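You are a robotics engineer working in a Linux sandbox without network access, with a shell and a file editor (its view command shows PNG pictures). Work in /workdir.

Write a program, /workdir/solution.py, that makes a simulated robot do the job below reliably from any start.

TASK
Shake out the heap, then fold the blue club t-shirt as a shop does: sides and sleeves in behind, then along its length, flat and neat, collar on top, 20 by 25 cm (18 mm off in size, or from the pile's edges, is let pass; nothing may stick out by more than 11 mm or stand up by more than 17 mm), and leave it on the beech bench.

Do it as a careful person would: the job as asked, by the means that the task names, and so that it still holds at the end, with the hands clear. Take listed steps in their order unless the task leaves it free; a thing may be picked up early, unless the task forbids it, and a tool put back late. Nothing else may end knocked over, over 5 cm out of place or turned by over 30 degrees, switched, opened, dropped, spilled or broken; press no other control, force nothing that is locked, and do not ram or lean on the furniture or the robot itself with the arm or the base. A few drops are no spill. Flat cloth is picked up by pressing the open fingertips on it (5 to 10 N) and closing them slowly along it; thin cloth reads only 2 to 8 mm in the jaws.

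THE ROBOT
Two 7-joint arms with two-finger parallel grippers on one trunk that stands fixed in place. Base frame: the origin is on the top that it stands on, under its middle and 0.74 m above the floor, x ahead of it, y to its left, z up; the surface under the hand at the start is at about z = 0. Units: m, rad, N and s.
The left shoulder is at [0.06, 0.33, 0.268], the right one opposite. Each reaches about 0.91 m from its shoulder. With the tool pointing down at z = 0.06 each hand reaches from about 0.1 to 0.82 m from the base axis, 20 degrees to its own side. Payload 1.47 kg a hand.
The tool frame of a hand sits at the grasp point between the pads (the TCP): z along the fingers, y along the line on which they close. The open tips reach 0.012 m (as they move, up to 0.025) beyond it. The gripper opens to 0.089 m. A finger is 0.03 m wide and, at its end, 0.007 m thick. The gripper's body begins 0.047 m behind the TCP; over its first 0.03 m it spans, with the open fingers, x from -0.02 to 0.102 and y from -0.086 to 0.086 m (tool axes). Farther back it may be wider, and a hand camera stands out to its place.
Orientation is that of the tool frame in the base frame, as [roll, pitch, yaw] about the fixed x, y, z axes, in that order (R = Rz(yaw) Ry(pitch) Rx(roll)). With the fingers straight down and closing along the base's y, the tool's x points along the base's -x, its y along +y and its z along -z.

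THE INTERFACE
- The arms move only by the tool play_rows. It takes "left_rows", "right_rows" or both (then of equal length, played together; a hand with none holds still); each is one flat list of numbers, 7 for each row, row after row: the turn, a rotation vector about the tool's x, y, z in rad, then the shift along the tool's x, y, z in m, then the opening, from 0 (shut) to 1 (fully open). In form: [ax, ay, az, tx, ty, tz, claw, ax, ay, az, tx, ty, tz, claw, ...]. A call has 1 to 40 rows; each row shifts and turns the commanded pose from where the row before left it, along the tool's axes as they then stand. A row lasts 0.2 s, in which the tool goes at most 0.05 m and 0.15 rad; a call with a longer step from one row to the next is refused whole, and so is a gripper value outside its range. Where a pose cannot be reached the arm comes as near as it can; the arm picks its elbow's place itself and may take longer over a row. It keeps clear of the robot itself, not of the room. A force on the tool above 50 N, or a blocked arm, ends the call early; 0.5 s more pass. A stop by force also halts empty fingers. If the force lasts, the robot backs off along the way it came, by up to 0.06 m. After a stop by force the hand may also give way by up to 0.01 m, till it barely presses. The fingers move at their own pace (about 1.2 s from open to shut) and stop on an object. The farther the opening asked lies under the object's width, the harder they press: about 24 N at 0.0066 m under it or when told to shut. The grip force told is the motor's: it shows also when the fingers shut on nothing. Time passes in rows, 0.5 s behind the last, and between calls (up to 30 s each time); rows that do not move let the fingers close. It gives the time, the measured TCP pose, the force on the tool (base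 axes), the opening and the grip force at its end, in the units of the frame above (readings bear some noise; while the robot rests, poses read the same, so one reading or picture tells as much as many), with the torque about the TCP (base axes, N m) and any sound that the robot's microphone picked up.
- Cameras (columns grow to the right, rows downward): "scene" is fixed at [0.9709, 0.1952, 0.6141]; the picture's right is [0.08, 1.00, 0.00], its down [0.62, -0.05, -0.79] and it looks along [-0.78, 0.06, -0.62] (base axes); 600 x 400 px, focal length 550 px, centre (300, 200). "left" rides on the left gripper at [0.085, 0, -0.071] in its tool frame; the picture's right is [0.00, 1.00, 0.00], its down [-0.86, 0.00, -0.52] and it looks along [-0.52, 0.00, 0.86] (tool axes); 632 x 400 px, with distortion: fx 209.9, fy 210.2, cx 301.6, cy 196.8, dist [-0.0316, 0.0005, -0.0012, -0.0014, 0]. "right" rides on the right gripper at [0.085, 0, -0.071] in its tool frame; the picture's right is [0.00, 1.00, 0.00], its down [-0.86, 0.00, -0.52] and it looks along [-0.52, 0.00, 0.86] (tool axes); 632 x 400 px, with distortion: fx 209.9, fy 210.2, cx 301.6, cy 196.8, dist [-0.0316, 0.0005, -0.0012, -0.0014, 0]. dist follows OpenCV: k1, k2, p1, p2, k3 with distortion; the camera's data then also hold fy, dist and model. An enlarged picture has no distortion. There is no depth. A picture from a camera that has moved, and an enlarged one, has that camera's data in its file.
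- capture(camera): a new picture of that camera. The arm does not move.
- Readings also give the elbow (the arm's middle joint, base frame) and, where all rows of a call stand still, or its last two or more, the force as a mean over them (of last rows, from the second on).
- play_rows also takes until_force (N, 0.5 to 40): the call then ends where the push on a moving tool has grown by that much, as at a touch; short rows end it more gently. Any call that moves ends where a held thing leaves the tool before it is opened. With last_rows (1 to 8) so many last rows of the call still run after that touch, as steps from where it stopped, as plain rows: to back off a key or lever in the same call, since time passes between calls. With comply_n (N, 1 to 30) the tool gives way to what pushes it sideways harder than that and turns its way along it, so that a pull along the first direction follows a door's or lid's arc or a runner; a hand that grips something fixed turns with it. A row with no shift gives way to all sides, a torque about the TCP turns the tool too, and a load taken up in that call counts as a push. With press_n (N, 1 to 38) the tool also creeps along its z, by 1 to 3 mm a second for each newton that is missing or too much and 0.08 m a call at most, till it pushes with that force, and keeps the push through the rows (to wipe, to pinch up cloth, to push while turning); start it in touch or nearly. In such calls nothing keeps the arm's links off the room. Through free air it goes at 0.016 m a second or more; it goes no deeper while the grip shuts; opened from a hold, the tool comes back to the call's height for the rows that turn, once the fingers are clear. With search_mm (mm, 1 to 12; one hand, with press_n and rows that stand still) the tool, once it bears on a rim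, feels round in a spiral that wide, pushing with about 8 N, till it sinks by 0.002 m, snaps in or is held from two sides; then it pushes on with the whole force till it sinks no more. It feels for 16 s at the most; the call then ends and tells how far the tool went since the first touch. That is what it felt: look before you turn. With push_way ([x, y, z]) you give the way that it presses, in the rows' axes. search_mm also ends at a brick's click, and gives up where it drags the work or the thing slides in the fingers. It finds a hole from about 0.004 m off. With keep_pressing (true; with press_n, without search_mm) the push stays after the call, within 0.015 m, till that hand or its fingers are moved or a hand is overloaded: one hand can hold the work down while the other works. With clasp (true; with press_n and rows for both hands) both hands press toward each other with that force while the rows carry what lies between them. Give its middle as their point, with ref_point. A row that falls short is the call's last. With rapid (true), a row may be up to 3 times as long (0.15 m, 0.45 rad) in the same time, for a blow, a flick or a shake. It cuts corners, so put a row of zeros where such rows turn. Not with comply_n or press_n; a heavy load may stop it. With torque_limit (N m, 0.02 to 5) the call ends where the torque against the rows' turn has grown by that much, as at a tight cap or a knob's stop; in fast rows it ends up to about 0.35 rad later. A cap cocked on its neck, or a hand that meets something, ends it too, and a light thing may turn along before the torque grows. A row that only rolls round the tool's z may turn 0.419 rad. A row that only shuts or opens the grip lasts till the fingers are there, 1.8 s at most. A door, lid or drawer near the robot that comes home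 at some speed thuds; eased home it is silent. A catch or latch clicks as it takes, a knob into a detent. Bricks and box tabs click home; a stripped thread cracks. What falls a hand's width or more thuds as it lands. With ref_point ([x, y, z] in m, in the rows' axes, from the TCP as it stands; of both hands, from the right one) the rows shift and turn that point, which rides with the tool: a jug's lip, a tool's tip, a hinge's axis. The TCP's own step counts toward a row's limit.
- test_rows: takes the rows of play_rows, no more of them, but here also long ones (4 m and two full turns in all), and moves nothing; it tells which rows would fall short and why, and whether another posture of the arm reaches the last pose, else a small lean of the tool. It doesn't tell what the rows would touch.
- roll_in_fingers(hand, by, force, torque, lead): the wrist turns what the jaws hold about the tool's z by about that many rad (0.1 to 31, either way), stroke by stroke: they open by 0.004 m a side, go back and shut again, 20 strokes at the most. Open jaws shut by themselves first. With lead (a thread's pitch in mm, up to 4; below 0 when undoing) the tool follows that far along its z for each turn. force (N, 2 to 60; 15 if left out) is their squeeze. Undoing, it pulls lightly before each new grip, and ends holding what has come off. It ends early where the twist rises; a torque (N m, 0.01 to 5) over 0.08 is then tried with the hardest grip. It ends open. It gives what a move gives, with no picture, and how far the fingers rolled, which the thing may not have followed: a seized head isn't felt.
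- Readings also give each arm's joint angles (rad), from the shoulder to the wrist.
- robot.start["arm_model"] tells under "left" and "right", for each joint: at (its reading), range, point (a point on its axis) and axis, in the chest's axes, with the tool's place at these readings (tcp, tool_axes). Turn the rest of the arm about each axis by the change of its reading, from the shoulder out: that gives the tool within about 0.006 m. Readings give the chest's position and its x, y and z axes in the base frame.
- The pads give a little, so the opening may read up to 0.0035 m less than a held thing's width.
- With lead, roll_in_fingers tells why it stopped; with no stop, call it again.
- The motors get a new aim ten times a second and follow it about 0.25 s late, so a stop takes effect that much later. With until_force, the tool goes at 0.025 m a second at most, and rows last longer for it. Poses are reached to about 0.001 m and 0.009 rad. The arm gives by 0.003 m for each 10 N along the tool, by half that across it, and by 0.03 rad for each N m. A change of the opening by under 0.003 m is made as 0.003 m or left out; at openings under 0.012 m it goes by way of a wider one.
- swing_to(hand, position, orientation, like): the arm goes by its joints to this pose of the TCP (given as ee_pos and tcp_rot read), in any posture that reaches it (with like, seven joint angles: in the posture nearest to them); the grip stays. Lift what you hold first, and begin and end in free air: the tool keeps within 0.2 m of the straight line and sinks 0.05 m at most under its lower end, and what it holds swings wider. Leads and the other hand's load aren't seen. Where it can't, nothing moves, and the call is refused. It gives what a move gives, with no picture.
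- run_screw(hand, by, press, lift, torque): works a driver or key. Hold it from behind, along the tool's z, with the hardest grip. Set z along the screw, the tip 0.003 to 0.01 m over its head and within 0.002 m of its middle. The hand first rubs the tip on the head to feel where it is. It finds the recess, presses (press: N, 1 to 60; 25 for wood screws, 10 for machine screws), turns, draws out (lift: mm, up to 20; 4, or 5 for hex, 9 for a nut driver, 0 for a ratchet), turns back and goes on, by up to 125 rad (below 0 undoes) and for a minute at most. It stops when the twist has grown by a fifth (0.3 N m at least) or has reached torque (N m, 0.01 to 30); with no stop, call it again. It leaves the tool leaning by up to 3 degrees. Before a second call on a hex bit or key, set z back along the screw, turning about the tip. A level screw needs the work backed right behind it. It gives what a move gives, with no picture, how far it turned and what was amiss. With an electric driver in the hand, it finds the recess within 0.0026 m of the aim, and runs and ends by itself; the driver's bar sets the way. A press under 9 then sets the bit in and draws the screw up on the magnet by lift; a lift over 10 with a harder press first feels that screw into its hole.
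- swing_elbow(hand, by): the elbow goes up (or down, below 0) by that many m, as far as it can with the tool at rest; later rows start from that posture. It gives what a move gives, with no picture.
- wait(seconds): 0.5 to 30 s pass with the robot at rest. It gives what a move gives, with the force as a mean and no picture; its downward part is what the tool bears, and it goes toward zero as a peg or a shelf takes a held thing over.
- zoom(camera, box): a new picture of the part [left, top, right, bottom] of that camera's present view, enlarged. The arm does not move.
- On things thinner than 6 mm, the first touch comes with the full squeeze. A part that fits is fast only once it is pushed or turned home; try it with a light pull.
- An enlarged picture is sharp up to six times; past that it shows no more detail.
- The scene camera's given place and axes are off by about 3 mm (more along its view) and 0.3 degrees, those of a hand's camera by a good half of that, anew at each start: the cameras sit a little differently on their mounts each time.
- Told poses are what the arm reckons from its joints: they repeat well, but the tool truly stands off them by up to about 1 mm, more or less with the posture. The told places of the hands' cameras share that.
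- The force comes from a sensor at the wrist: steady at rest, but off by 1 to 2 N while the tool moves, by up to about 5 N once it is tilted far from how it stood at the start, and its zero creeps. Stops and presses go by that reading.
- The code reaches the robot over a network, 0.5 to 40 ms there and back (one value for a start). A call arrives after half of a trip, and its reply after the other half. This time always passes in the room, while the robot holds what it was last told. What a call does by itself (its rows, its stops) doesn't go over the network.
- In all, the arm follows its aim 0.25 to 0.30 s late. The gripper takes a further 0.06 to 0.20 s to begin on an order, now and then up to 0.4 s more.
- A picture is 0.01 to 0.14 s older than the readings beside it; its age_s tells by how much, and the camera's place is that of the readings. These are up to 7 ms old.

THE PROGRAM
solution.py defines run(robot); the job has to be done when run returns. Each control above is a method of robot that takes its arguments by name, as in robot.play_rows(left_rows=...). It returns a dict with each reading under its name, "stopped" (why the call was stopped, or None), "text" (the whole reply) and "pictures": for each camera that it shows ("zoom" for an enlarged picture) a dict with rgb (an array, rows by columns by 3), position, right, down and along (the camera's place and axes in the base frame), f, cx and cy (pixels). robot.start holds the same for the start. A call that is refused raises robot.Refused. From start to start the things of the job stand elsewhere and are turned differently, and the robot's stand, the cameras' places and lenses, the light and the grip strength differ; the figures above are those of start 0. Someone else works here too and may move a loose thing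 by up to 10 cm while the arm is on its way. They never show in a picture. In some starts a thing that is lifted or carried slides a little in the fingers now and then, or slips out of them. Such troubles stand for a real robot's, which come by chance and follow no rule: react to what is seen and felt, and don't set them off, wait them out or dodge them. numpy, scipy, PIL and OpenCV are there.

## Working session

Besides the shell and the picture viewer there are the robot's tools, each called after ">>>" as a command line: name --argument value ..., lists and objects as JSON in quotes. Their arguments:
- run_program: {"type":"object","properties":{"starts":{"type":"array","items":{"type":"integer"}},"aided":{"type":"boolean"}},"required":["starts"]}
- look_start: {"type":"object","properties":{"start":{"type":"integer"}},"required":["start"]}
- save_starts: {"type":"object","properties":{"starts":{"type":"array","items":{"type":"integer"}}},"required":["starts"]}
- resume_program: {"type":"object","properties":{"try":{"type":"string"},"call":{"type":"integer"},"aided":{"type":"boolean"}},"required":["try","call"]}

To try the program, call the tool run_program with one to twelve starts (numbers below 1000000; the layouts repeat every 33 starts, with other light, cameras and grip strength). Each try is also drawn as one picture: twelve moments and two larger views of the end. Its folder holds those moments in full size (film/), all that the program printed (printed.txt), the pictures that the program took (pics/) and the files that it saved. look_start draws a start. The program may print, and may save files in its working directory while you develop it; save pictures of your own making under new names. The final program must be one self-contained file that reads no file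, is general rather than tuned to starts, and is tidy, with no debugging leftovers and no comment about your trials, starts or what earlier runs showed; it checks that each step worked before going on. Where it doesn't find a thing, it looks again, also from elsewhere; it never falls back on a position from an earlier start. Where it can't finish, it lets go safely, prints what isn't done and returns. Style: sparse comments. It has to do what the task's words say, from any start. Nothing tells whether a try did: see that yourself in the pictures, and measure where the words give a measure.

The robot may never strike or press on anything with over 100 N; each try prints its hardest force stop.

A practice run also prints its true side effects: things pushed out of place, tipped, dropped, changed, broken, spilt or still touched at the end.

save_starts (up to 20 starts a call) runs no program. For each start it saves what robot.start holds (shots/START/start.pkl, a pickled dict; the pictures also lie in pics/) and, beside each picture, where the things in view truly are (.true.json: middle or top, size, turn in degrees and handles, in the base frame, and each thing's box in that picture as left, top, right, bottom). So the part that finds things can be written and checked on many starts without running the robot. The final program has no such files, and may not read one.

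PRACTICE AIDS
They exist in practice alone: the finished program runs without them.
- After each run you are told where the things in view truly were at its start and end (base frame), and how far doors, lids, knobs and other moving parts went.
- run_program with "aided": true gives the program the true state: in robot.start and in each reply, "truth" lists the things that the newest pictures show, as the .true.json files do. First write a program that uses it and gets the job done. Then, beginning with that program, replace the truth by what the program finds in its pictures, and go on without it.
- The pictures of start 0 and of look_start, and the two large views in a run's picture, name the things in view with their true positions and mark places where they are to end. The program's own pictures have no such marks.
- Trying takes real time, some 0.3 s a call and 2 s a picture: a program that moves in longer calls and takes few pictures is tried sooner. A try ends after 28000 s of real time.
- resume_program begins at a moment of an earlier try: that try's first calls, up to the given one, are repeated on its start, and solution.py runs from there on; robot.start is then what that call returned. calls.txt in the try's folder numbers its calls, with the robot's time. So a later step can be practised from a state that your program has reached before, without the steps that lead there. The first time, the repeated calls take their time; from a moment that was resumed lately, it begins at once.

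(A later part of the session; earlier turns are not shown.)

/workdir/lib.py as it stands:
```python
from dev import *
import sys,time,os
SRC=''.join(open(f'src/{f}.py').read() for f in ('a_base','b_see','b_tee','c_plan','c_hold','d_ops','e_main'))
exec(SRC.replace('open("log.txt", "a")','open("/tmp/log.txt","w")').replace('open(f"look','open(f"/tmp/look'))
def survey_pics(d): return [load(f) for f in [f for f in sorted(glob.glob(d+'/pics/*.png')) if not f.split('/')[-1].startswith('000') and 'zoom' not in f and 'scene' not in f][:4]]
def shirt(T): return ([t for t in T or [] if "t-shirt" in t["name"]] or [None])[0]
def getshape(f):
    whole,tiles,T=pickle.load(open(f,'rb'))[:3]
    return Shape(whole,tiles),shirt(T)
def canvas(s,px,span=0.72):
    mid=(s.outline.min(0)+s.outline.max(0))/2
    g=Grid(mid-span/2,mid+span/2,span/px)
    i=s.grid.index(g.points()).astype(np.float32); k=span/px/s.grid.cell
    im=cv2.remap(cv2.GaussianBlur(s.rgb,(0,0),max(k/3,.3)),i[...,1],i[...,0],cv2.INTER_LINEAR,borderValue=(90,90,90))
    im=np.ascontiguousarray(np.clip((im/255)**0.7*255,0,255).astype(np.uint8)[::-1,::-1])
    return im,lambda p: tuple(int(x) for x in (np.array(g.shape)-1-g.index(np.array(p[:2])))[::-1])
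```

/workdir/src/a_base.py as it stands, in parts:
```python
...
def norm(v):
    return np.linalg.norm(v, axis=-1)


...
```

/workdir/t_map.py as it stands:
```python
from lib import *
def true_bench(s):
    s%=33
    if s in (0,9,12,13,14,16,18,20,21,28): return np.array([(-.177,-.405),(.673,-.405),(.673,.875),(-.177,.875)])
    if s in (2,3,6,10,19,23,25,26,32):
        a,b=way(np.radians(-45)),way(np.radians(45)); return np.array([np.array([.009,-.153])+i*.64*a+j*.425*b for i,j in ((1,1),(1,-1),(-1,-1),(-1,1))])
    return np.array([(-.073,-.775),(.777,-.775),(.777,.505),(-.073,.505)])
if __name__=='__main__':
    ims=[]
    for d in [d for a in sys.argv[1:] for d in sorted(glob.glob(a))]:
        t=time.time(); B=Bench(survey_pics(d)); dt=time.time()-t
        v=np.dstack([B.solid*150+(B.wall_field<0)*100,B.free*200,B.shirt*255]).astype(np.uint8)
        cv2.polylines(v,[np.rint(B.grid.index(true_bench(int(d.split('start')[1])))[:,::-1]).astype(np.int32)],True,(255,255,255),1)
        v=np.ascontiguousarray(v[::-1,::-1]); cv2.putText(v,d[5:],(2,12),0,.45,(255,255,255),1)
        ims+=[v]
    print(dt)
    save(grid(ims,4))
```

>>> run_program --starts '[10,19,23,25,26,32,16,18,20,21,28,11]' --aided true

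```text
start 10: the program ran to its end; ended at 16 s after 13 calls; force stops 0; side effects: none; picture: runs/013_start10/film.png
truly, at the start (base frame, m): blue club t-shirt middle [0.172, 0.031, 0.03], its own corners (two of the hem, then the upper outer ends) [[0.097, 0.058, 0.002], [0.159, 0.003, 0.005], [0.153, -0.053, 0.001], [0.125, 0.124, 0.001]], the middle of its top edge [0.268, -0.002, 0.009], 18% lying open
truly, at the end (base frame, m): beech bench top [0.009, -0.153, 0.0], turned -45.0 degrees; blue club t-shirt middle [0.172, 0.031, 0.03], its own corners (two of the hem, then the upper outer ends) [[0.097, 0.058, 0.002], [0.159, 0.003, 0.005], [0.153, -0.053, 0.001], [0.125, 0.124, 0.001]], the middle of its top edge [0.268, -0.002, 0.009], 18% lying open

start 19: the program ran to its end; ended at 23 s after 21 calls; force stops 0; side effects: none; picture: runs/013_start19/film.png
truly, at the start (base frame, m): blue club t-shirt middle [0.184, 0.035, 0.03], its own corners (two of the hem, then the upper outer ends) [[0.257, 0.068, 0.002], [0.174, 0.064, 0.005], [0.139, 0.109, 0.001], [0.283, 0.0, 0.001]], the middle of its top edge [0.092, -0.008, 0.009], 18% lying open; shirt tub middle [0.358, -0.465, 0.043], turned 63.0 degrees
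truly, at the end (base frame, m): beech bench top [0.009, -0.153, 0.0], turned -45.0 degrees; blue club t-shirt middle [0.184, 0.035, 0.03], its own corners (two of the hem, then the upper outer ends) [[0.257, 0.068, 0.002], [0.174, 0.064, 0.005], [0.139, 0.109, 0.001], [0.283, 0.0, 0.001]], the middle of its top edge [0.092, -0.008, 0.009], 18% lying open

start 23: the program ran to its end; ended at 16 s after 14 calls; force stops 0; side effects: none; picture: runs/013_start23/film.png
truly, at the start (base frame, m): beech bench top [0.009, -0.153, 0.0], turned -45.0 degrees; blue club t-shirt middle [0.175, 0.012, 0.032], its own corners (two of the hem, then the upper outer ends) [[0.192, -0.05, 0.002], [0.172, 0.023, 0.001], [0.22, 0.123, 0.001], [0.256, -0.007, 0.001]], the middle of its top edge [0.254, 0.1, 0.003], 18% lying open
truly, at the end (base frame, m): beech bench top [0.009, -0.153, 0.0], turned -45.0 degrees; blue club t-shirt middle [0.175, 0.012, 0.032], its own corners (two of the hem, then the upper outer ends) [[0.192, -0.05, 0.002], [0.172, 0.023, 0.001], [0.22, 0.123, 0.001], [0.256, -0.007, 0.001]], the middle of its top edge [0.254, 0.1, 0.003], 18% lying open

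start 25: the program ran to its end; ended at 16 s after 13 calls; force stops 0; side effects: none; picture: runs/013_start25/film.png
truly, at the start (base frame, m): beech bench top [0.009, -0.153, 0.0], turned -45.0 degrees; blue club t-shirt middle [0.18, 0.037, 0.03], its own corners (two of the hem, then the upper outer ends) [[0.22, 0.107, 0.002], [0.155, 0.055, 0.005], [0.101, 0.07, 0.001], [0.28, 0.068, 0.001]], the middle of its top edge [0.132, -0.051, 0.009], 17% lying open
truly, at the end (base frame, m): beech bench top [0.009, -0.153, 0.0], turned -45.0 degrees; blue club t-shirt middle [0.18, 0.037, 0.03], its own corners (two of the hem, then the upper outer ends) [[0.22, 0.107, 0.002], [0.155, 0.055, 0.005], [0.101, 0.07, 0.001], [0.28, 0.068, 0.001]], the middle of its top edge [0.132, -0.051, 0.009], 17% lying open

start 26: the program ran to its end; ended at 18 s after 14 calls; force stops 0; side effects: none; picture: runs/013_start26/film.png
truly, at the start (base frame, m): beech bench top [0.009, -0.153, 0.0], turned -45.0 degrees; blue club t-shirt middle [0.173, 0.034, 0.03], its own corners (two of the hem, then the upper outer ends) [[0.124, 0.098, 0.002], [0.148, 0.018, 0.005], [0.112, -0.026, 0.001], [0.184, 0.138, 0.001]], the middle of its top edge [0.236, -0.045, 0.009], 18% lying open
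truly, at the end (base frame, m): beech bench top [0.009, -0.153, 0.0], turned -45.0 degrees; blue club t-shirt middle [0.173, 0.034, 0.03], its own corners (two of the hem, then the upper outer ends) [[0.124, 0.098, 0.002], [0.148, 0.018, 0.005], [0.112, -0.026, 0.001], [0.184, 0.138, 0.001]], the middle of its top edge [0.236, -0.045, 0.009], 18% lying open

start 32: the program ran to its end; ended at 16 s after 13 calls; force stops 0; side effects: none; picture: runs/013_start32/film.png
truly, at the start (base frame, m): beech bench top [0.009, -0.153, 0.0], turned -45.0 degrees; blue club t-shirt middle [0.173, 0.028, 0.03], its own corners (two of the hem, then the upper outer ends) [[0.093, 0.022, 0.002], [0.172, -0.003, 0.005], [0.19, -0.057, 0.001], [0.091, 0.094, 0.001]], the middle of its top edge [0.273, 0.037, 0.009], 18% lying open
truly, at the end (base frame, m): beech bench top [0.009, -0.153, 0.0], turned -45.0 degrees; blue club t-shirt middle [0.173, 0.028, 0.03], its own corners (two of the hem, then the upper outer ends) [[0.093, 0.022, 0.002], [0.172, -0.003, 0.005], [0.19, -0.057, 0.001], [0.091, 0.094, 0.001]], the middle of its top edge [0.273, 0.037, 0.009], 18% lying open

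start 16: the program ran to its end; ended at 15 s after 14 calls; force stops 0; side effects: none; picture: runs/013_start16/film.png
truly, at the start (base frame, m): beech bench top [0.248, 0.235, 0.0], turned -90.0 degrees; blue club t-shirt middle [0.516, 0.239, 0.032], its own corners (two of the hem, then the upper outer ends) [[0.579, 0.25, 0.002], [0.505, 0.237, 0.001], [0.41, 0.295, 0.001], [0.543, 0.319, 0.001]], the middle of its top edge [0.436, 0.327, 0.003], 18% lying open; shirt tub middle [0.353, -0.127, 0.043], turned 17.0 degrees; landing pad middle [0.293, 0.663, 0.024], its own corners [[0.284, 0.669, 0.001], [0.367, 0.575, 0.01], [0.304, 0.612, 0.09], [0.189, 0.777, 0.001]], 19% lying open
truly, at the end (base frame, m): beech bench top [0.248, 0.235, 0.0], turned -90.0 degrees; blue club t-shirt middle [0.516, 0.239, 0.032], its own corners (two of the hem, then the upper outer ends) [[0.579, 0.25, 0.002], [0.505, 0.237, 0.001], [0.41, 0.295, 0.001], [0.543, 0.319, 0.001]], the middle of its top edge [0.436, 0.327, 0.003], 18% lying open; shirt tub middle [0.353, -0.127, 0.043], turned 17.0 degrees

start 18: the program ran to its end; ended at 15 s after 13 calls; force stops 0; side effects: none; picture: runs/013_start18/film.png
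truly, at the start (base frame, m): beech bench top [0.248, 0.235, 0.0], turned -90.0 degrees; blue club t-shirt middle [0.503, 0.241, 0.03], its own corners (two of the hem, then the upper outer ends) [[0.545, 0.173, 0.002], [0.53, 0.254, 0.005], [0.57, 0.295, 0.001], [0.482, 0.138, 0.001]], the middle of its top edge [0.449, 0.325, 0.009], 18% lying open; shirt tub middle [0.371, -0.168, 0.043], turned -22.0 degrees; landing pad middle [0.293, 0.663, 0.024], its own corners [[0.284, 0.669, 0.001], [0.367, 0.575, 0.01], [0.304, 0.612, 0.09], [0.189, 0.777, 0.001]], 19% lying open
truly, at the end (base frame, m): beech bench top [0.248, 0.235, 0.0], turned -90.0 degrees; blue club t-shirt middle [0.503, 0.241, 0.03], its own corners (two of the hem, then the upper outer ends) [[0.545, 0.173, 0.002], [0.53, 0.254, 0.005], [0.57, 0.295, 0.001], [0.482, 0.138, 0.001]], the middle of its top edge [0.449, 0.325, 0.009], 18% lying open; shirt tub middle [0.371, -0.168, 0.043], turned -22.0 degrees

start 20: the program ran to its end; ended at 14 s after 13 calls; force stops 0; side effects: none; picture: runs/013_start20/film.png
truly, at the start (base frame, m): beech bench top [0.248, 0.235, 0.0], turned -90.0 degrees; blue club t-shirt middle [0.495, 0.251, 0.03], its own corners (two of the hem, then the upper outer ends) [[0.489, 0.331, 0.002], [0.465, 0.252, 0.005], [0.411, 0.234, 0.001], [0.561, 0.333, 0.001]], the middle of its top edge [0.505, 0.151, 0.009], 18% lying open; shirt tub middle [0.379, -0.221, 0.043], turned -22.0 degrees; landing pad middle [0.293, 0.663, 0.024], its own corners [[0.284, 0.669, 0.001], [0.367, 0.575, 0.01], [0.304, 0.612, 0.09], [0.189, 0.777, 0.001]], 19% lying open
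truly, at the end (base frame, m): beech bench top [0.248, 0.235, 0.0], turned -90.0 degrees; blue club t-shirt middle [0.495, 0.251, 0.03], its own corners (two of the hem, then the upper outer ends) [[0.489, 0.331, 0.002], [0.465, 0.252, 0.005], [0.411, 0.234, 0.001], [0.561, 0.333, 0.001]], the middle of its top edge [0.505, 0.151, 0.009], 18% lying open; shirt tub middle [0.379, -0.221, 0.043], turned -22.0 degrees

start 21: the program ran to its end; ended at 14 s after 13 calls; force stops 0; side effects: none; picture: runs/013_start21/film.png
truly, at the start (base frame, m): beech bench top [0.248, 0.235, 0.0], turned -90.0 degrees; blue club t-shirt middle [0.491, 0.246, 0.03], its own corners (two of the hem, then the upper outer ends) [[0.421, 0.285, 0.002], [0.474, 0.221, 0.005], [0.459, 0.166, 0.001], [0.46, 0.346, 0.001]], the middle of its top edge [0.58, 0.199, 0.009], 18% lying open; shirt tub middle [0.383, -0.173, 0.043], turned 29.0 degrees; landing pad middle [0.293, 0.663, 0.024], its own corners [[0.285, 0.669, 0.001], [0.367, 0.575, 0.01], [0.304, 0.612, 0.09], [0.189, 0.777, 0.001]], 19% lying open
truly, at the end (base frame, m): beech bench top [0.248, 0.235, 0.0], turned -90.0 degrees; blue club t-shirt middle [0.491, 0.246, 0.03], its own corners (two of the hem, then the upper outer ends) [[0.421, 0.285, 0.002], [0.474, 0.221, 0.005], [0.459, 0.166, 0.001], [0.46, 0.346, 0.001]], the middle of its top edge [0.58, 0.199, 0.009], 18% lying open; shirt tub middle [0.383, -0.173, 0.043], turned 29.0 degrees

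start 28: the program ran to its end; ended at 14 s after 14 calls; force stops 0; side effects: none; picture: runs/013_start28/film.png
truly, at the start (base frame, m): beech bench top [0.248, 0.235, 0.0], turned -90.0 degrees; blue club t-shirt middle [0.479, 0.242, 0.032], its own corners (two of the hem, then the upper outer ends) [[0.429, 0.202, 0.002], [0.488, 0.248, 0.001], [0.599, 0.242, 0.001], [0.494, 0.159, 0.001]], the middle of its top edge [0.591, 0.202, 0.003], 18% lying open; shirt tub middle [0.392, -0.108, 0.043], turned 8.0 degrees; landing pad middle [0.293, 0.663, 0.024], its own corners [[0.285, 0.669, 0.001], [0.367, 0.575, 0.01], [0.304, 0.612, 0.09], [0.189, 0.777, 0.001]], 19% lying open
truly, at the end (base frame, m): beech bench top [0.248, 0.235, 0.0], turned -90.0 degrees; blue club t-shirt middle [0.479, 0.242, 0.032], its own corners (two of the hem, then the upper outer ends) [[0.429, 0.202, 0.002], [0.488, 0.248, 0.001], [0.599, 0.242, 0.001], [0.494, 0.159, 0.001]], the middle of its top edge [0.591, 0.202, 0.003], 18% lying open

start 11: the program ran to its end; ended at 15 s after 14 calls; force stops 0; side effects: none; picture: runs/013_start11/film.png
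truly, at the start (base frame, m): beech bench top [0.352, -0.135, 0.0], turned 90.0 degrees; blue club t-shirt middle [0.096, -0.142, 0.03], its own corners (two of the hem, then the upper outer ends) [[0.042, -0.082, 0.002], [0.072, -0.16, 0.005], [0.04, -0.207, 0.001], [0.098, -0.037, 0.001]], the middle of its top edge [0.165, -0.215, 0.009], 17% lying open; landing pad middle [0.308, -0.563, 0.024], its own corners [[0.316, -0.569, 0.001], [0.233, -0.475, 0.01], [0.296, -0.512, 0.09], [0.411, -0.677, 0.001]], 19% lying open; shirt tub middle [0.459, 0.196, 0.043], turned -174.0 degrees
truly, at the end (base frame, m): beech bench top [0.352, -0.135, 0.0], turned 90.0 degrees; blue club t-shirt middle [0.096, -0.142, 0.03], its own corners (two of the hem, then the upper outer ends) [[0.042, -0.082, 0.002], [0.072, -0.16, 0.005], [0.04, -0.207, 0.001], [0.098, -0.037, 0.001]], the middle of its top edge [0.165, -0.215, 0.009], 17% lying open; landing pad middle [0.308, -0.563, 0.024], its own corners [[0.316, -0.569, 0.001], [0.233, -0.475, 0.01], [0.296, -0.512, 0.09], [0.411, -0.677, 0.001]], 19% lying open
```

```bash
cd /workdir; python3 t_map.py 'runs/013_start*' 'runs/012_start[236]' 'runs/012_start1'; grep -h TUB runs/013_start*/log.txt runs/012_start*/log.txt
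```

```text
1.3057637214660645
[20] TUB 0.45266384 [0.332, -0.428] 42.0
[17] TUB 0.6161976 [0.456, 0.196] 6.0
[17] TUB 0.6350223 [0.352, -0.128] 18.0
[20] TUB 0.63448226 [0.372, -0.172] 158.0
[21] TUB 0.34446234 [0.36, -0.464] 64.0
[44] TUB 0.39425015 [0.36, -0.464] 64.0
[17] TUB 0.5633112 [0.376, -0.22] 158.0
[19] TUB 0.5725758 [0.384, -0.176] 28.0
[17] TUB 0.37602085 [0.268, -0.512] 24.0
[17] TUB 0.40363383 [0.328, -0.416] 32.0
[21] TUB 0.35673714 [0.392, -0.432] 24.0
[19] TUB 0.648047 [0.392, -0.112] 8.0
[21] TUB 0.32725322 [0.368, -0.46] 44.0
[24] TUB 0.52168155 [0.372, -0.16] 154.0
[25] TUB 0.41506702 [0.368, 0.316] 16.0
[24] TUB 0.5572165 [0.328, -0.168] 0.0
[23] TUB 0.41987067 [0.3, -0.212] 8.0
[24] TUB 0.6494391 [0.352, -0.132] 28.0
[28] TUB 0.463318 [0.228, -0.5] 64.0
[1936] TUB 0.45375243 [0.224, -0.504] 64.0
[1964] TUB 0.45655584 [0.224, -0.504] 64.0
[1995] TUB 0.45815387 [0.224, -0.504] 64.0
[2030] TUB 0.45609462 [0.228, -0.5] 64.0
[2067] TUB 0.45471904 [0.224, -0.504] 64.0
[2101] TUB 0.45642167 [0.224, -0.504] 64.0
[2137] TUB 0.45745915 [0.224, -0.504] 64.0
[2169] TUB 0.45594826 [0.228, -0.504] 64.0
[2210] TUB 0.45510262 [0.224, -0.504] 64.0
[2248] TUB 0.45316935 [0.228, -0.5] 64.0
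[2288] TUB 0.45734817 [0.224, -0.504] 64.0
[2323] TUB 0.45649642 [0.224, -0.504] 64.0
[2355] TUB 0.45975882 [0.224, -0.504] 64.0
[2384] TUB 0.4546144 [0.224, -0.504] 64.0
[2421] TUB 0.45310596 [0.228, -0.5] 64.0
[2452] TUB 0.4604724 [0.224, -0.504] 64.0
[2490] TUB 0.45228326 [0.228, -0.504] 64.0
[2526] TUB 0.45260352 [0.228, -0.504] 64.0
[2560] TUB 0.46083945 [0.224, -0.504] 64.0
[2594] TUB 0.45677683 [0.224, -0.504] 64.0
[2625] TUB 0.45043492 [0.228, -0.504] 64.0
[2663] TUB 0.45818907 [0.228, -0.504] 64.0
[2698] TUB 0.45495805 [0.224, -0.504] 64.0
[2735] TUB 0.4470696 [0.228, -0.5] 64.0
[2769] TUB 0.45561278 [0.224, -0.504] 64.0
[25] TUB 0.34672624 [0.32, -0.488] 40.0
[25] TUB 0.5842045 [0.368, 0.284] 156.0
[25] TUB 0.3774964 [0.324, 0.352] 4.0
[25] TUB 0.28266966 [0.288, -0.548] 50.0
[24] TUB 0.54842293 [0.456, 0.256] 6.0
[55] TUB 0.54986525 [0.456, 0.256] 6.0
[26] TUB 0.6085235 [0.332, -0.168] 154.0
```

View /workdir/runs/013_start19/film.png

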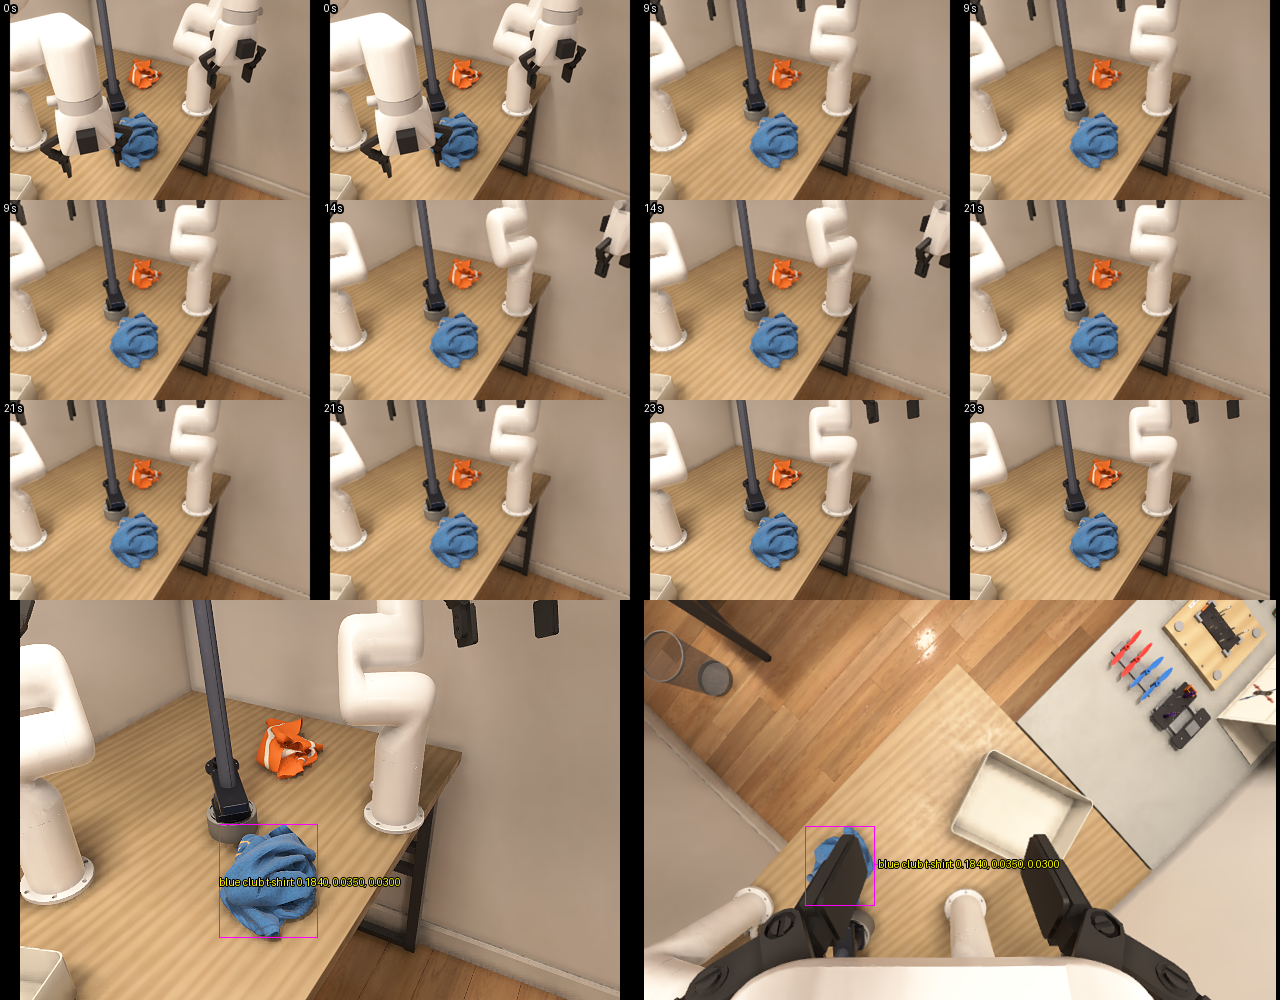

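View /workdir/pics/m.png

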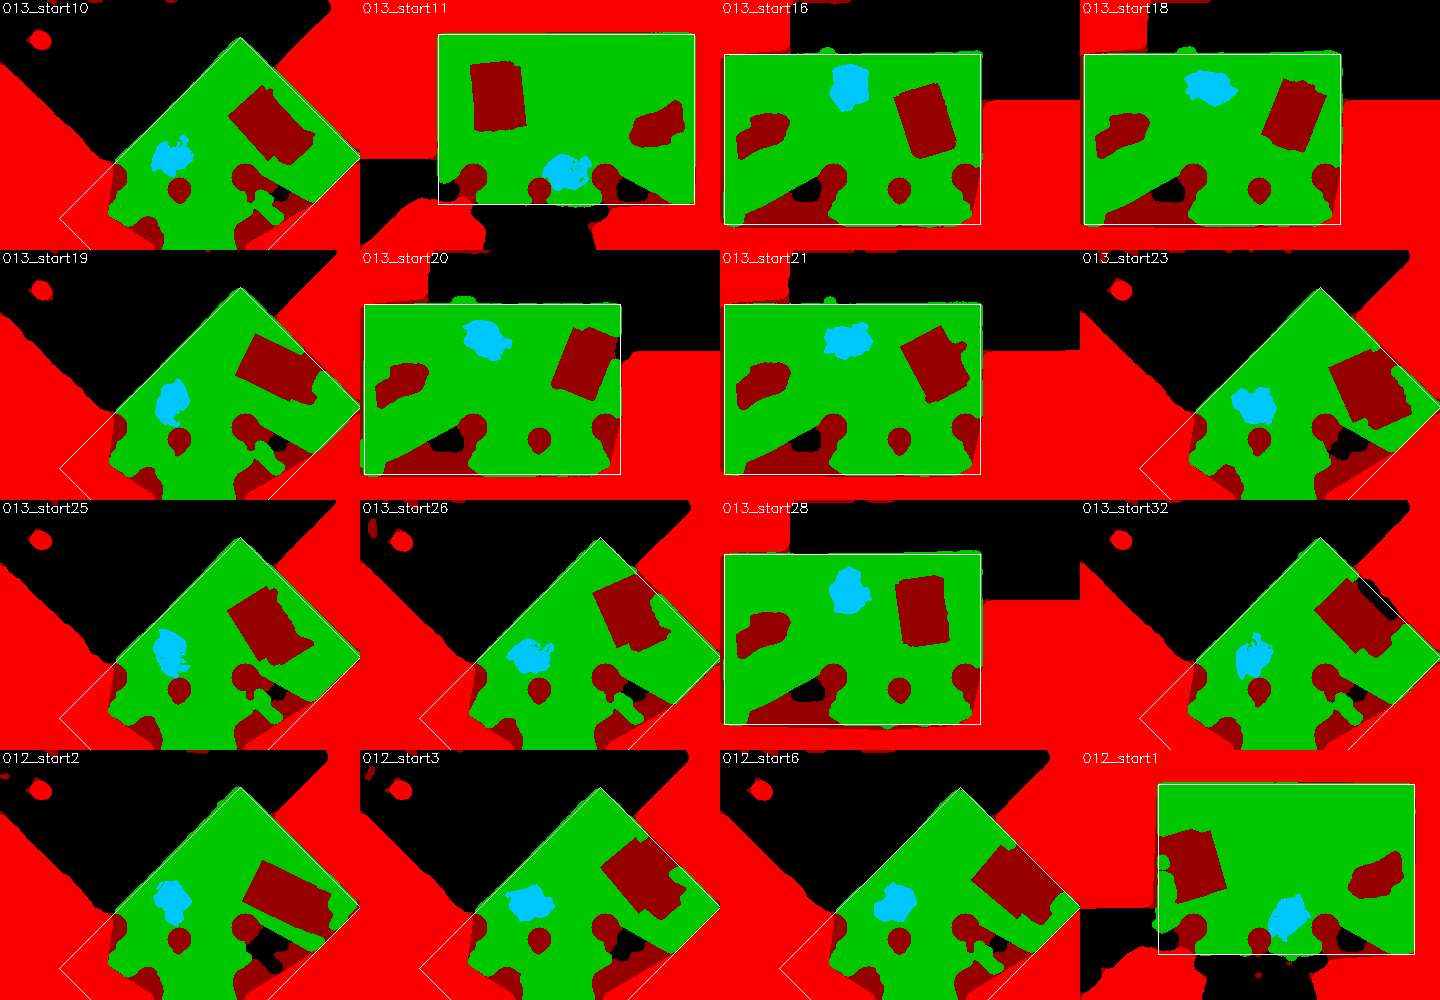

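```bash
cd /workdir; for f in runs/012_start*/log.txt; do grep -n -B4 -A1 "TROUBLE" $f | grep -v option | grep -B4 -A1 -i "force\|limit" | cut -c1-330 | sed "s|^|${f:14:2} |"; done | head -70
```

```text
1/ 120-[1883]    swing 166.3 r [0.311, -0.357, 0.16, 1.508, 0.003, -0.004, 1.0] [0.7, -1.0, -0.7, 2.8, -0.6, 1.3, -1.1] 
1/ 121-[1885]    play 167.9 1 {} l [0.248, 0.074, 0.16] 0.044 [0.4, -0.2, 0.2] [0.3, -0.6, 0.6, 2.6, 0.4, 1.1, -0.3] -0.07 r [0.311, -0.357, 0.16] 0.044 [-0.2, 0.1, 0.1] [0.7, -1.0, -0.7, 2.8, -0.6, 1.3, -1.1] -0.09 
1/ 122-[1893]    play 169.3 4 {} l [0.245, 0.075, 0.008] 0.044 [0.4, -0.3, 0.3] [0.1, -0.1, 0.9, 2.8, 0.2, 0.4, -0.1] 0.06 r [0.312, -0.358, 0.008] 0.044 [-0.3, 0.2, -0.3] [0.8, -0.5, -1.1, 3.0, -0.8, 0.6, -1.0] 0.01 
1/ 123-[1918]    play 171.1 5 {'press_n': 7} l [0.25, 0.069, 0.0] 0.004 [-0.9, -0.2, 5.1] [0.0, -0.0, 0.9, 2.8, 0.0, 0.4, 0.0] 0.08 r [0.318, -0.358, 0.002] 0.02 [1.2, -0.4, 3.6] [0.8, -0.4, -1.2, 3.0, -0.9, 0.5, -1.0] 0.03 stopped in row 5 (left hand): the force on the tool passed its limit at 50 N (the readings are from after the
1/ 124:[1918] TROUBLE stopped in row 5 (left hand): the force on the tool passed its limit at 50 N (the readings are from after the stop); the commanded pose is now the measured one
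1/ 125-[1943]    play 173.3 8 {} l [0.249, 0.07, 0.16] 0.044 [0.3, -0.4, 0.6] [0.2, -0.6, 0.7, 2.6, 0.4, 1.1, -0.3] -0.07 r [0.318, -0.358, 0.159] 0.045 [-0.6, 0.1, 0.1] [0.7, -1.0, -0.7, 2.8, -0.6, 1.3, -1.1] -0.09 
1/ --
1/ --
1/ 211-[2675]    swing 276.1 r [0.458, 0.049, 0.16, 1.23, 0.0, -0.0, 1.0] [0.8, 0.3, -0.0, 1.8, 0.0, 1.1, -0.5] 
1/ 212-[2676]    play 277.7 1 {} l [0.153, 0.079, 0.16] 0.044 [0.1, -0.9, 0.0] [0.6, -0.8, 0.6, 2.7, 0.4, 1.2, 0.1] -0.11 r [0.458, 0.049, 0.16] 0.044 [-0.9, 0.0, -0.2] [0.8, 0.3, -0.0, 1.8, 0.0, 1.1, -0.5] 0.16 
1/ 213-[2685]    play 279.1 4 {} l [0.153, 0.08, 0.008] 0.044 [0.3, -0.3, 0.2] [0.5, -0.3, 0.9, 2.9, 0.5, 0.5, 0.1] -0.01 r [0.457, 0.049, 0.008] 0.044 [-0.8, 0.1, 0.2] [0.7, 0.5, 0.0, 1.9, -0.0, 0.7, -0.5] 0.2 
1/ 214-[2713]    play 281.0 5 {'press_n': 7} l [0.159, 0.074, 0.001] 0.016 [-0.1, -0.8, -0.2] [0.4, -0.2, 0.9, 2.9, 0.5, 0.4, 0.2] 0.01 r [0.457, 0.047, 0.003] 0.018 [-1.2, 0.4, 2.0] [0.7, 0.5, 0.0, 1.9, -0.0, 0.7, -0.5] 0.2 stopped in row 5 (left hand): the force on the tool passed its limit at 50 N (the readings are from after th
1/ 215:[2713] TROUBLE stopped in row 5 (left hand): the force on the tool passed its limit at 50 N (the readings are from after the stop); the commanded pose is now the measured one
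1/ 216-[2742]    play 283.2 8 {} l [0.158, 0.075, 0.158] 0.044 [0.3, -0.5, -0.4] [0.6, -0.8, 0.6, 2.7, 0.4, 1.1, 0.1] -0.1 r [0.456, 0.046, 0.159] 0.044 [-0.3, 0.1, 0.1] [0.7, 0.3, 0.0, 1.8, -0.0, 1.0, -0.5] 0.16 
3/ 158-[2089]    swing 203.1 r [0.496, -0.211, 0.16, 2.03, -0.003, -0.002, 1.0] [0.2, -0.0, 0.1, 2.2, 0.0, 1.0, -1.8] 
3/ 159-[2092]    play 205.4 1 {} l [0.14, 0.11, 0.16] 0.044 [0.3, 0.4, -0.3] [0.4, -1.1, 0.7, 2.8, 0.6, 1.4, -0.2] -0.18 r [0.495, -0.21, 0.16] 0.045 [0.2, 0.2, -0.2] [0.2, -0.0, 0.1, 2.2, 0.0, 1.0, -1.8] 0.11 
3/ 160-[2100]    play 207.2 4 {} l [0.14, 0.11, 0.008] 0.044 [0.4, 0.9, 0.2] [0.7, -0.4, 0.7, 3.0, 0.6, 0.5, 0.1] -0.02 r [0.496, -0.21, 0.008] 0.045 [-0.1, 0.3, -0.2] [0.3, 0.3, -0.0, 2.3, 0.0, 0.5, -1.8] 0.19 
3/ 161-[2130]    play 208.9 5 {'press_n': 7} l [0.142, 0.108, 0.002] 0.008 [-1.9, 3.8, 0.9] [0.7, -0.4, 0.7, 3.0, 0.6, 0.4, 0.1] -0.01 r [0.497, -0.208, 0.002] 0.024 [0.5, 1.3, 3.5] [0.3, 0.3, 0.0, 2.3, 0.0, 0.5, -1.8] 0.19 stopped in row 5 (left hand): the force on the tool passed its limit at 50 N (the readings are from after the
3/ 162:[2130] TROUBLE stopped in row 5 (left hand): the force on the tool passed its limit at 50 N (the readings are from after the stop); the commanded pose is now the measured one
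3/ 163-[2142]    play 209.5 8 {} l [0.142, 0.108, 0.0] 0.005 [1.1, 0.3, 1.5] [0.7, -0.3, 0.7, 3.0, 0.6, 0.4, 0.1] -0.01 r [0.497, -0.208, 0.002] 0.032 [0.3, 0.6, -0.1] [0.3, 0.3, 0.0, 2.3, 0.0, 0.5, -1.8] 0.19 stopped in row 1 (left hand): the force on the tool passed its limit at 50 N (the readings are from after the stop); the co
```

```bash
cd /workdir; python3 - <<'E'
import re,glob,numpy as np
rows=[]
for f in glob.glob('runs/012_start*/log.txt'):
    L=open(f).read().split('\n')
    for i,l in enumerate(L):
        if 'press_n' in l:
            pat=r' ([lr]) (\[.*?\]) ([\d.e-]+) (\[.*?\]) (\[.*?\]) '
            prev={m[0]:m for m in re.findall(pat,L[i-1])}
            for m in re.findall(pat,l):
                p=np.array(eval(m[1])); sh=np.array([.06,.33 if m[0]=='l' else -.33]); q=eval(m[4]); q0=eval(prev[m[0]][4]) if m[0] in prev else q
                rows.append((np.linalg.norm(p[:2]-sh),p[2],float(m[2]),eval(m[3]),q0,q,m[0],p[:2].tolist()))
rows.sort(key=lambda r:r[0])
for r in rows[:38]: print(round(r[0],3),*r[1:])
print(len(rows)); print(np.percentile([r[2] for r in rows],[0,5,25,50,75,95]))
E
```

```text
0.212 0.006 0.01 [-0.4, -0.8, 8.2] [1.0, -0.5, 0.5, 3.1, 0.5, 0.5, 1.1] [1.0, -0.5, 0.4, 3.1, 0.4, 0.5, 1.1] l [0.12, 0.127]
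0.223 0.007 0.008 [-0.8, -0.8, 9.3] [0.5, -0.5, 0.5, 3.1, 0.5, 0.5, 0.6] [0.4, -0.4, 0.5, 3.1, 0.5, 0.5, 0.6] l [0.217, 0.172]
0.233 0.004 0.007 [-0.4, 2.4, 9.6] [0.8, -0.4, 0.7, 3.1, 0.6, 0.5, 0.8] [0.8, -0.4, 0.7, 3.1, 0.6, 0.4, 0.8] l [0.132, 0.108]
0.235 0.006 0.008 [1.5, 0.1, 8.0] [2.1, -0.8, -1.3, 3.0, -1.2, 0.9, 0.8] [2.2, -0.8, -1.3, 3.0, -1.2, 0.8, 0.8] l [0.142, 0.11]
0.235 0.003 0.007 [-1.6, -1.8, 9.7] [0.2, -0.4, 0.6, 3.1, 0.5, 0.5, -0.7] [0.2, -0.4, 0.6, 3.1, 0.5, 0.4, -0.7] l [0.248, 0.189]
0.237 0.004 0.007 [0.8, 0.6, 6.5] [0.1, -0.4, 0.6, 3.1, 0.6, 0.5, 2.2] [0.1, -0.4, 0.7, 3.0, 0.6, 0.4, 2.2] r [0.259, -0.202]
0.237 0.002 0.008 [-1.9, 3.8, 0.9] [0.7, -0.4, 0.7, 3.0, 0.6, 0.5, 0.1] [0.7, -0.4, 0.7, 3.0, 0.6, 0.4, 0.1] l [0.142, 0.108]
0.251 0.004 0.005 [0.2, -0.5, 6.4] [-0.6, -0.4, 0.9, 3.0, 0.7, 0.5, 2.1] [-0.6, -0.4, 0.9, 3.0, 0.7, 0.5, 2.1] l [0.311, 0.318]
0.259 0.003 0.005 [0.9, 1.4, 12.3] [0.3, -0.4, 0.9, 3.0, 0.7, 0.5, -0.4] [0.2, -0.3, 0.9, 3.0, 0.6, 0.4, -0.3] l [0.202, 0.113]
0.26 0.002 0.02 [1.2, -0.4, 3.6] [0.8, -0.5, -1.1, 3.0, -0.8, 0.6, -1.0] [0.8, -0.4, -1.2, 3.0, -0.9, 0.5, -1.0] r [0.318, -0.358]
0.265 0.003 0.007 [-3.9, 0.2, 14.2] [0.8, -0.5, -1.2, 2.9, -0.9, 0.6, -1.2] [0.8, -0.4, -1.3, 2.9, -0.9, 0.5, -1.2] r [0.321, -0.377]
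0.266 0.002 0.004 [-1.5, 0.8, 5.6] [-0.9, -0.4, 1.1, 2.9, 0.8, 0.6, 2.0] [-0.9, -0.4, 1.2, 2.9, 0.8, 0.5, 2.0] r [0.326, -0.315]
0.273 0.004 0.004 [2.3, -2.8, 7.6] [-1.1, -0.4, 1.2, 2.9, 0.8, 0.6, -0.1] [-1.2, -0.4, 1.2, 2.9, 0.8, 0.5, -0.1] l [0.33, 0.371]
0.274 0.001 0.016 [-0.1, -0.8, -0.2] [0.5, -0.3, 0.9, 2.9, 0.5, 0.5, 0.1] [0.4, -0.2, 0.9, 2.9, 0.5, 0.4, 0.2] l [0.159, 0.074]
0.279 0.003 0.004 [-0.6, -1.1, 7.1] [-0.9, -0.3, 0.8, 2.9, 0.4, 0.4, -0.3] [-0.9, -0.2, 0.9, 2.9, 0.4, 0.4, -0.3] l [0.335, 0.376]
0.279 0.003 0.007 [-0.1, -0.5, 11.8] [0.4, -0.4, 1.1, 2.9, 0.7, 0.5, 0.6] [0.3, -0.3, 1.2, 2.9, 0.7, 0.5, 0.7] r [0.123, -0.058]
0.289 0.002 0.004 [-0.6, -1.2, 7.6] [0.5, -0.2, -1.0, 2.9, -0.5, 0.4, -1.8] [0.5, -0.2, -1.0, 2.9, -0.4, 0.4, -1.8] l [0.327, 0.441]
0.29 0.002 0.004 [0.7, 2.4, 10.3] [-0.0, -0.3, 1.0, 2.9, 0.6, 0.5, 0.4] [-0.1, -0.2, 1.1, 2.9, 0.5, 0.4, 0.4] r [0.259, -0.119]
0.297 0.001 0.005 [1.1, 0.4, 10.7] [-0.6, -0.2, 1.0, 2.9, 0.5, 0.5, 2.0] [-0.7, -0.2, 1.1, 2.9, 0.4, 0.4, 2.1] l [0.343, 0.241]
0.297 0.003 0.006 [0.8, 0.9, 9.9] [-0.8, -0.3, 1.0, 2.9, 0.5, 0.5, -0.8] [-0.9, -0.2, 1.1, 2.9, 0.5, 0.4, -0.7] l [0.356, 0.305]
0.306 0.001 0.004 [-2.2, -4.5, 17.5] [0.2, -0.2, 1.0, 2.8, 0.4, 0.4, 1.0] [0.1, -0.1, 1.0, 2.8, 0.2, 0.4, 1.1] r [0.206, -0.061]
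0.31 0.003 0.007 [-1.6, 1.8, 11.2] [1.2, -0.1, 0.0, 2.8, 0.0, 0.4, -0.9] [1.2, -0.1, 0.0, 2.8, 0.0, 0.4, -0.9] l [0.166, 0.039]
0.323 0.002 0.004 [1.7, 1.0, 7.0] [1.5, -0.1, -0.3, 2.8, -0.0, 0.4, -0.2] [1.5, -0.0, -0.3, 2.8, -0.0, 0.4, -0.2] l [0.184, 0.032]
0.323 0.0 0.004 [-0.9, -0.2, 5.1] [0.1, -0.1, 0.9, 2.8, 0.2, 0.4, -0.1] [0.0, -0.0, 0.9, 2.8, 0.0, 0.4, 0.0] l [0.25, 0.069]
0.324 0.004 0.008 [-0.4, -0.1, 9.7] [1.6, -0.0, -0.6, 2.8, -0.1, 0.4, -0.5] [1.5, -0.0, -0.6, 2.8, -0.0, 0.4, -0.6] l [0.25, 0.067]
0.335 0.002 0.006 [1.0, -2.7, 10.4] [-0.1, -0.0, 0.8, 2.8, 0.1, 0.4, 1.5] [-0.1, 0.0, 0.8, 2.7, -0.0, 0.4, 1.5] l [0.325, 0.125]
0.335 0.001 0.004 [-1.6, -1.5, 8.5] [0.7, -0.0, -0.4, 2.7, -0.0, 0.4, -1.7] [0.7, 0.0, -0.4, 2.7, 0.0, 0.4, -1.7] r [0.385, -0.247]
0.336 0.001 0.005 [-5.8, -1.1, 19.2] [-0.4, -0.0, 0.7, 2.7, 0.0, 0.4, 1.7] [-0.4, 0.0, 0.7, 2.7, -0.0, 0.4, 1.7] r [0.379, -0.225]
0.338 0.002 0.004 [1.4, -0.6, 8.5] [-0.4, 0.0, 0.2, 2.7, -0.0, 0.4, 0.6] [-0.4, 0.0, 0.2, 2.7, -0.0, 0.4, 0.6] l [0.391, 0.398]
0.348 0.003 0.007 [0.0, -0.6, 7.5] [0.4, 0.0, -0.3, 2.7, -0.0, 0.4, -0.7] [0.4, 0.0, -0.3, 2.7, 0.0, 0.4, -0.7] r [0.405, -0.284]
0.349 0.005 0.005 [-1.3, -0.2, 7.5] [-0.2, 0.0, -0.4, 2.7, 0.0, 0.4, -1.9] [-0.2, 0.0, -0.3, 2.7, 0.1, 0.4, -1.9] l [0.364, 0.502]
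0.352 0.0 0.007 [1.5, 3.1, 7.6] [0.7, 0.0, -0.0, 2.7, 0.0, 0.4, -0.1] [0.6, 0.1, -0.0, 2.7, 0.0, 0.4, -0.1] l [0.34, 0.117]
0.353 0.003 0.006 [-0.9, -0.1, 7.0] [0.2, 0.0, -0.4, 2.7, 0.0, 0.4, -1.6] [0.2, 0.1, -0.4, 2.7, 0.1, 0.4, -1.6] r [0.406, -0.401]
0.353 0.0 0.004 [-3.1, 1.3, 14.2] [1.0, 0.0, 0.1, 2.7, -0.0, 0.4, 0.1] [1.0, 0.1, 0.1, 2.7, -0.0, 0.4, 0.1] l [0.242, 0.027]
0.354 0.003 0.006 [0.1, -1.8, 7.1] [0.2, 0.0, -0.0, 2.7, 0.0, 0.4, -0.2] [0.2, 0.1, -0.0, 2.7, 0.0, 0.4, -0.2] l [0.41, 0.28]
0.354 0.002 0.004 [-0.1, 0.0, 6.5] [0.3, 0.0, -0.2, 2.7, 0.0, 0.4, -0.8] [0.3, 0.1, -0.2, 2.7, 0.0, 0.4, -0.8] r [0.412, -0.296]
0.357 0.002 0.006 [1.5, -1.8, 9.5] [0.7, 0.0, -0.3, 2.7, 0.0, 0.4, -1.8] [0.7, 0.1, -0.3, 2.7, 0.1, 0.4, -1.9] l [0.391, 0.196]
0.359 0.002 0.006 [0.0, 0.8, 9.3] [0.2, 0.0, -0.1, 2.7, 0.0, 0.4, -0.8] [0.2, 0.1, -0.1, 2.7, 0.0, 0.4, -0.8] l [0.419, 0.317]
207
[0.003 0.003 0.004 0.005 0.007 0.011]
```

```bash
cd /workdir; grep -h -A3 "test:" runs/012_start*/log.txt | grep -v "swing\|carry\|option\|play" | cut -c1-420 | head -24; grep -h "refused" runs/012_start*/log.txt | cut -c1-300 | sed 's/\[[^]]*\]//g' | sort | uniq -c | sort -rn | head; grep -h "TROUBLE" runs/012_start*/log.txt | cut -d' ' -f2- | cut -c1-150 | sort | uniq -c
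```

```text
[51]    test: left hand would fall short: row 7 (row 7: the arm is stretched; short by 0.005 m and 0.017 rad; another posture of the arm reaches the last pose)
[60]    test: left hand would fall short: row 7 (row 7: the arm is stretched; short by 0.004 m and 0.017 rad; another posture of the arm reaches the last pose)
[60]   cone left [0.394, 0.175] [0.49, 0.51]
[68]    test: left hand would fall short: row 7 (row 7: the arm is stretched; short by 0.007 m and 0.0 rad; another posture of the arm reaches the last pose)
[77]    test: left hand would fall short: row 7 (row 7: the arm is stretched; short by 0.005 m and 0.0 rad; another posture of the arm reaches the last pose)
[77]   cone left [0.394, 0.175] [0.52, -0.075]
--
[2662]    test: left hand would fall short: row 7 (row 7: the arm is stretched; short by 0.004 m and 0.017 rad; another posture of the arm reaches the last pose)
[2672]    test: left hand would fall short: row 7 (row 7: the arm is stretched; short by 0.004 m and 0.017 rad; another posture of the arm reaches the last pose)
[2672]   cone left [0.417, 0.204] [0.49, 0.51]
[2680]    test: left hand would fall short: row 7 (row 7: the arm is stretched; short by 0.007 m and 0.017 rad; another posture of the arm reaches the last pose)
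[2688]    test: left hand would fall short: row 7 (row 7: the arm is stretched; short by 0.007 m and 0.0 rad; another posture of the arm reaches the last pose)
[2688]   cone left [0.417, 0.204] [0.52, -0.075]
--
[50]    test: left hand would fall short: row 7 (row 7: the arm is stretched; short by 0.009 m and 0.017 rad; another posture of the arm reaches the last pose)
[59]    test: left hand would fall short: row 7 (row 7: the arm is stretched; short by 0.009 m and 0.017 rad; another posture of the arm reaches the last pose)
[59]   cone left [0.547, 0.356] [0.28, 0.06]
--
[501]    test: left hand would fall short: row 7 (row 7: the arm is stretched; short by 0.008 m and 0.0 rad; another posture of the arm reaches the last pose)
[509]    test: left hand would fall short: row 7 (row 7: the arm is stretched; short by 0.008 m and 0.0 rad; another posture of the arm reaches the last pose)
[509]   cone left [0.394, 0.403] [0.28, 0.06]
--
[874]    test: left hand would fall short: row 7 (row 7: the arm is stretched; short by 0.009 m and 0.0 rad; another posture of the arm reaches the last pose)
[884]    test: left hand would fall short: row 7 (row 7: the arm is stretched; short by 0.005 m and 0.0 rad; another posture of the arm reaches the last pose)
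      8     swing refused right  it found no way there; nothing moved
      1 TROUBLE a hand fell short
      3 TROUBLE stopped (left hand): the arm was blocked (upper arm on something outside); the commanded pose is now the measured one
      1 TROUBLE stopped (left hand): the arm was blocked; the commanded pose is now the measured one
      3 TROUBLE stopped in row 5 (left hand): the force on the tool passed its limit at 50 N (the readings are from after the stop); the commanded pose is now
     26 TROUBLE the shirt is not in view
```

```bash
cd /workdir; cat t_seq.py t_big.py; python3 t_seq.py 150 12 2 runs/012_start{0,1,3,4,5,6,7,9,12,13,14}; python3 -c "
from PIL import Image; print(Image.open('pics/m.png').size)"
```

```text
from t_looks import *
import re
def ops(d):
    out={}; cur=None
    for l in open(d+'/log.txt'):
        m=re.search(r'LOOK (\d+)',l)
        if m: cur=int(m.group(1)); out[cur]=''
        m=re.search(r'DID (\w+)',l)
        if m: out[cur]+=m.group(1)
        if 'TROUBLE' in l and cur: out[cur]+='!'
        m=re.search(r'  tee ([-\d.]+) (\w+)',l)
        if m: out[cur]+='%.2f%s '%(float(m.group(1)),m.group(2)[0])
    return out
def cached(f,px):
    c=f[:-4]+'_%d.png'%px
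    if os.path.exists(c): return cv2.imread(c)[...,::-1].copy()
    im=view(f,px); cv2.imwrite(c,im[...,::-1]); return im
if __name__=='__main__':
    px=int(sys.argv[1]); cols=int(sys.argv[2]); first=int(sys.argv[3]); ims=[]
    for d in sys.argv[4:]:
        o=ops(d); row=[]
        for f in sorted(glob.glob(d+'/look??.pkl'))[first:]:
            im=cached(f,px); cv2.putText(im,o.get(int(f[-6:-4]),''),(2,px-5),0,.45,(255,255,0),1); row.append(im)
        ims+=row+[row[0]*0]*(-len(row)%cols)
    save(grid(ims,cols))
from t_looks import *
px=int(sys.argv[1]); span=float(sys.argv[2]); cols=int(sys.argv[3])
fs=[a if a.endswith('.pkl') else 'runs/%s_start%s/look%02d.pkl'%(*a.split(':')[:2],int(a.split(':')[2])) for a in sys.argv[4:]]
save(grid([view(f,px,span) for f in fs],cols))
(1800, 1800)
```

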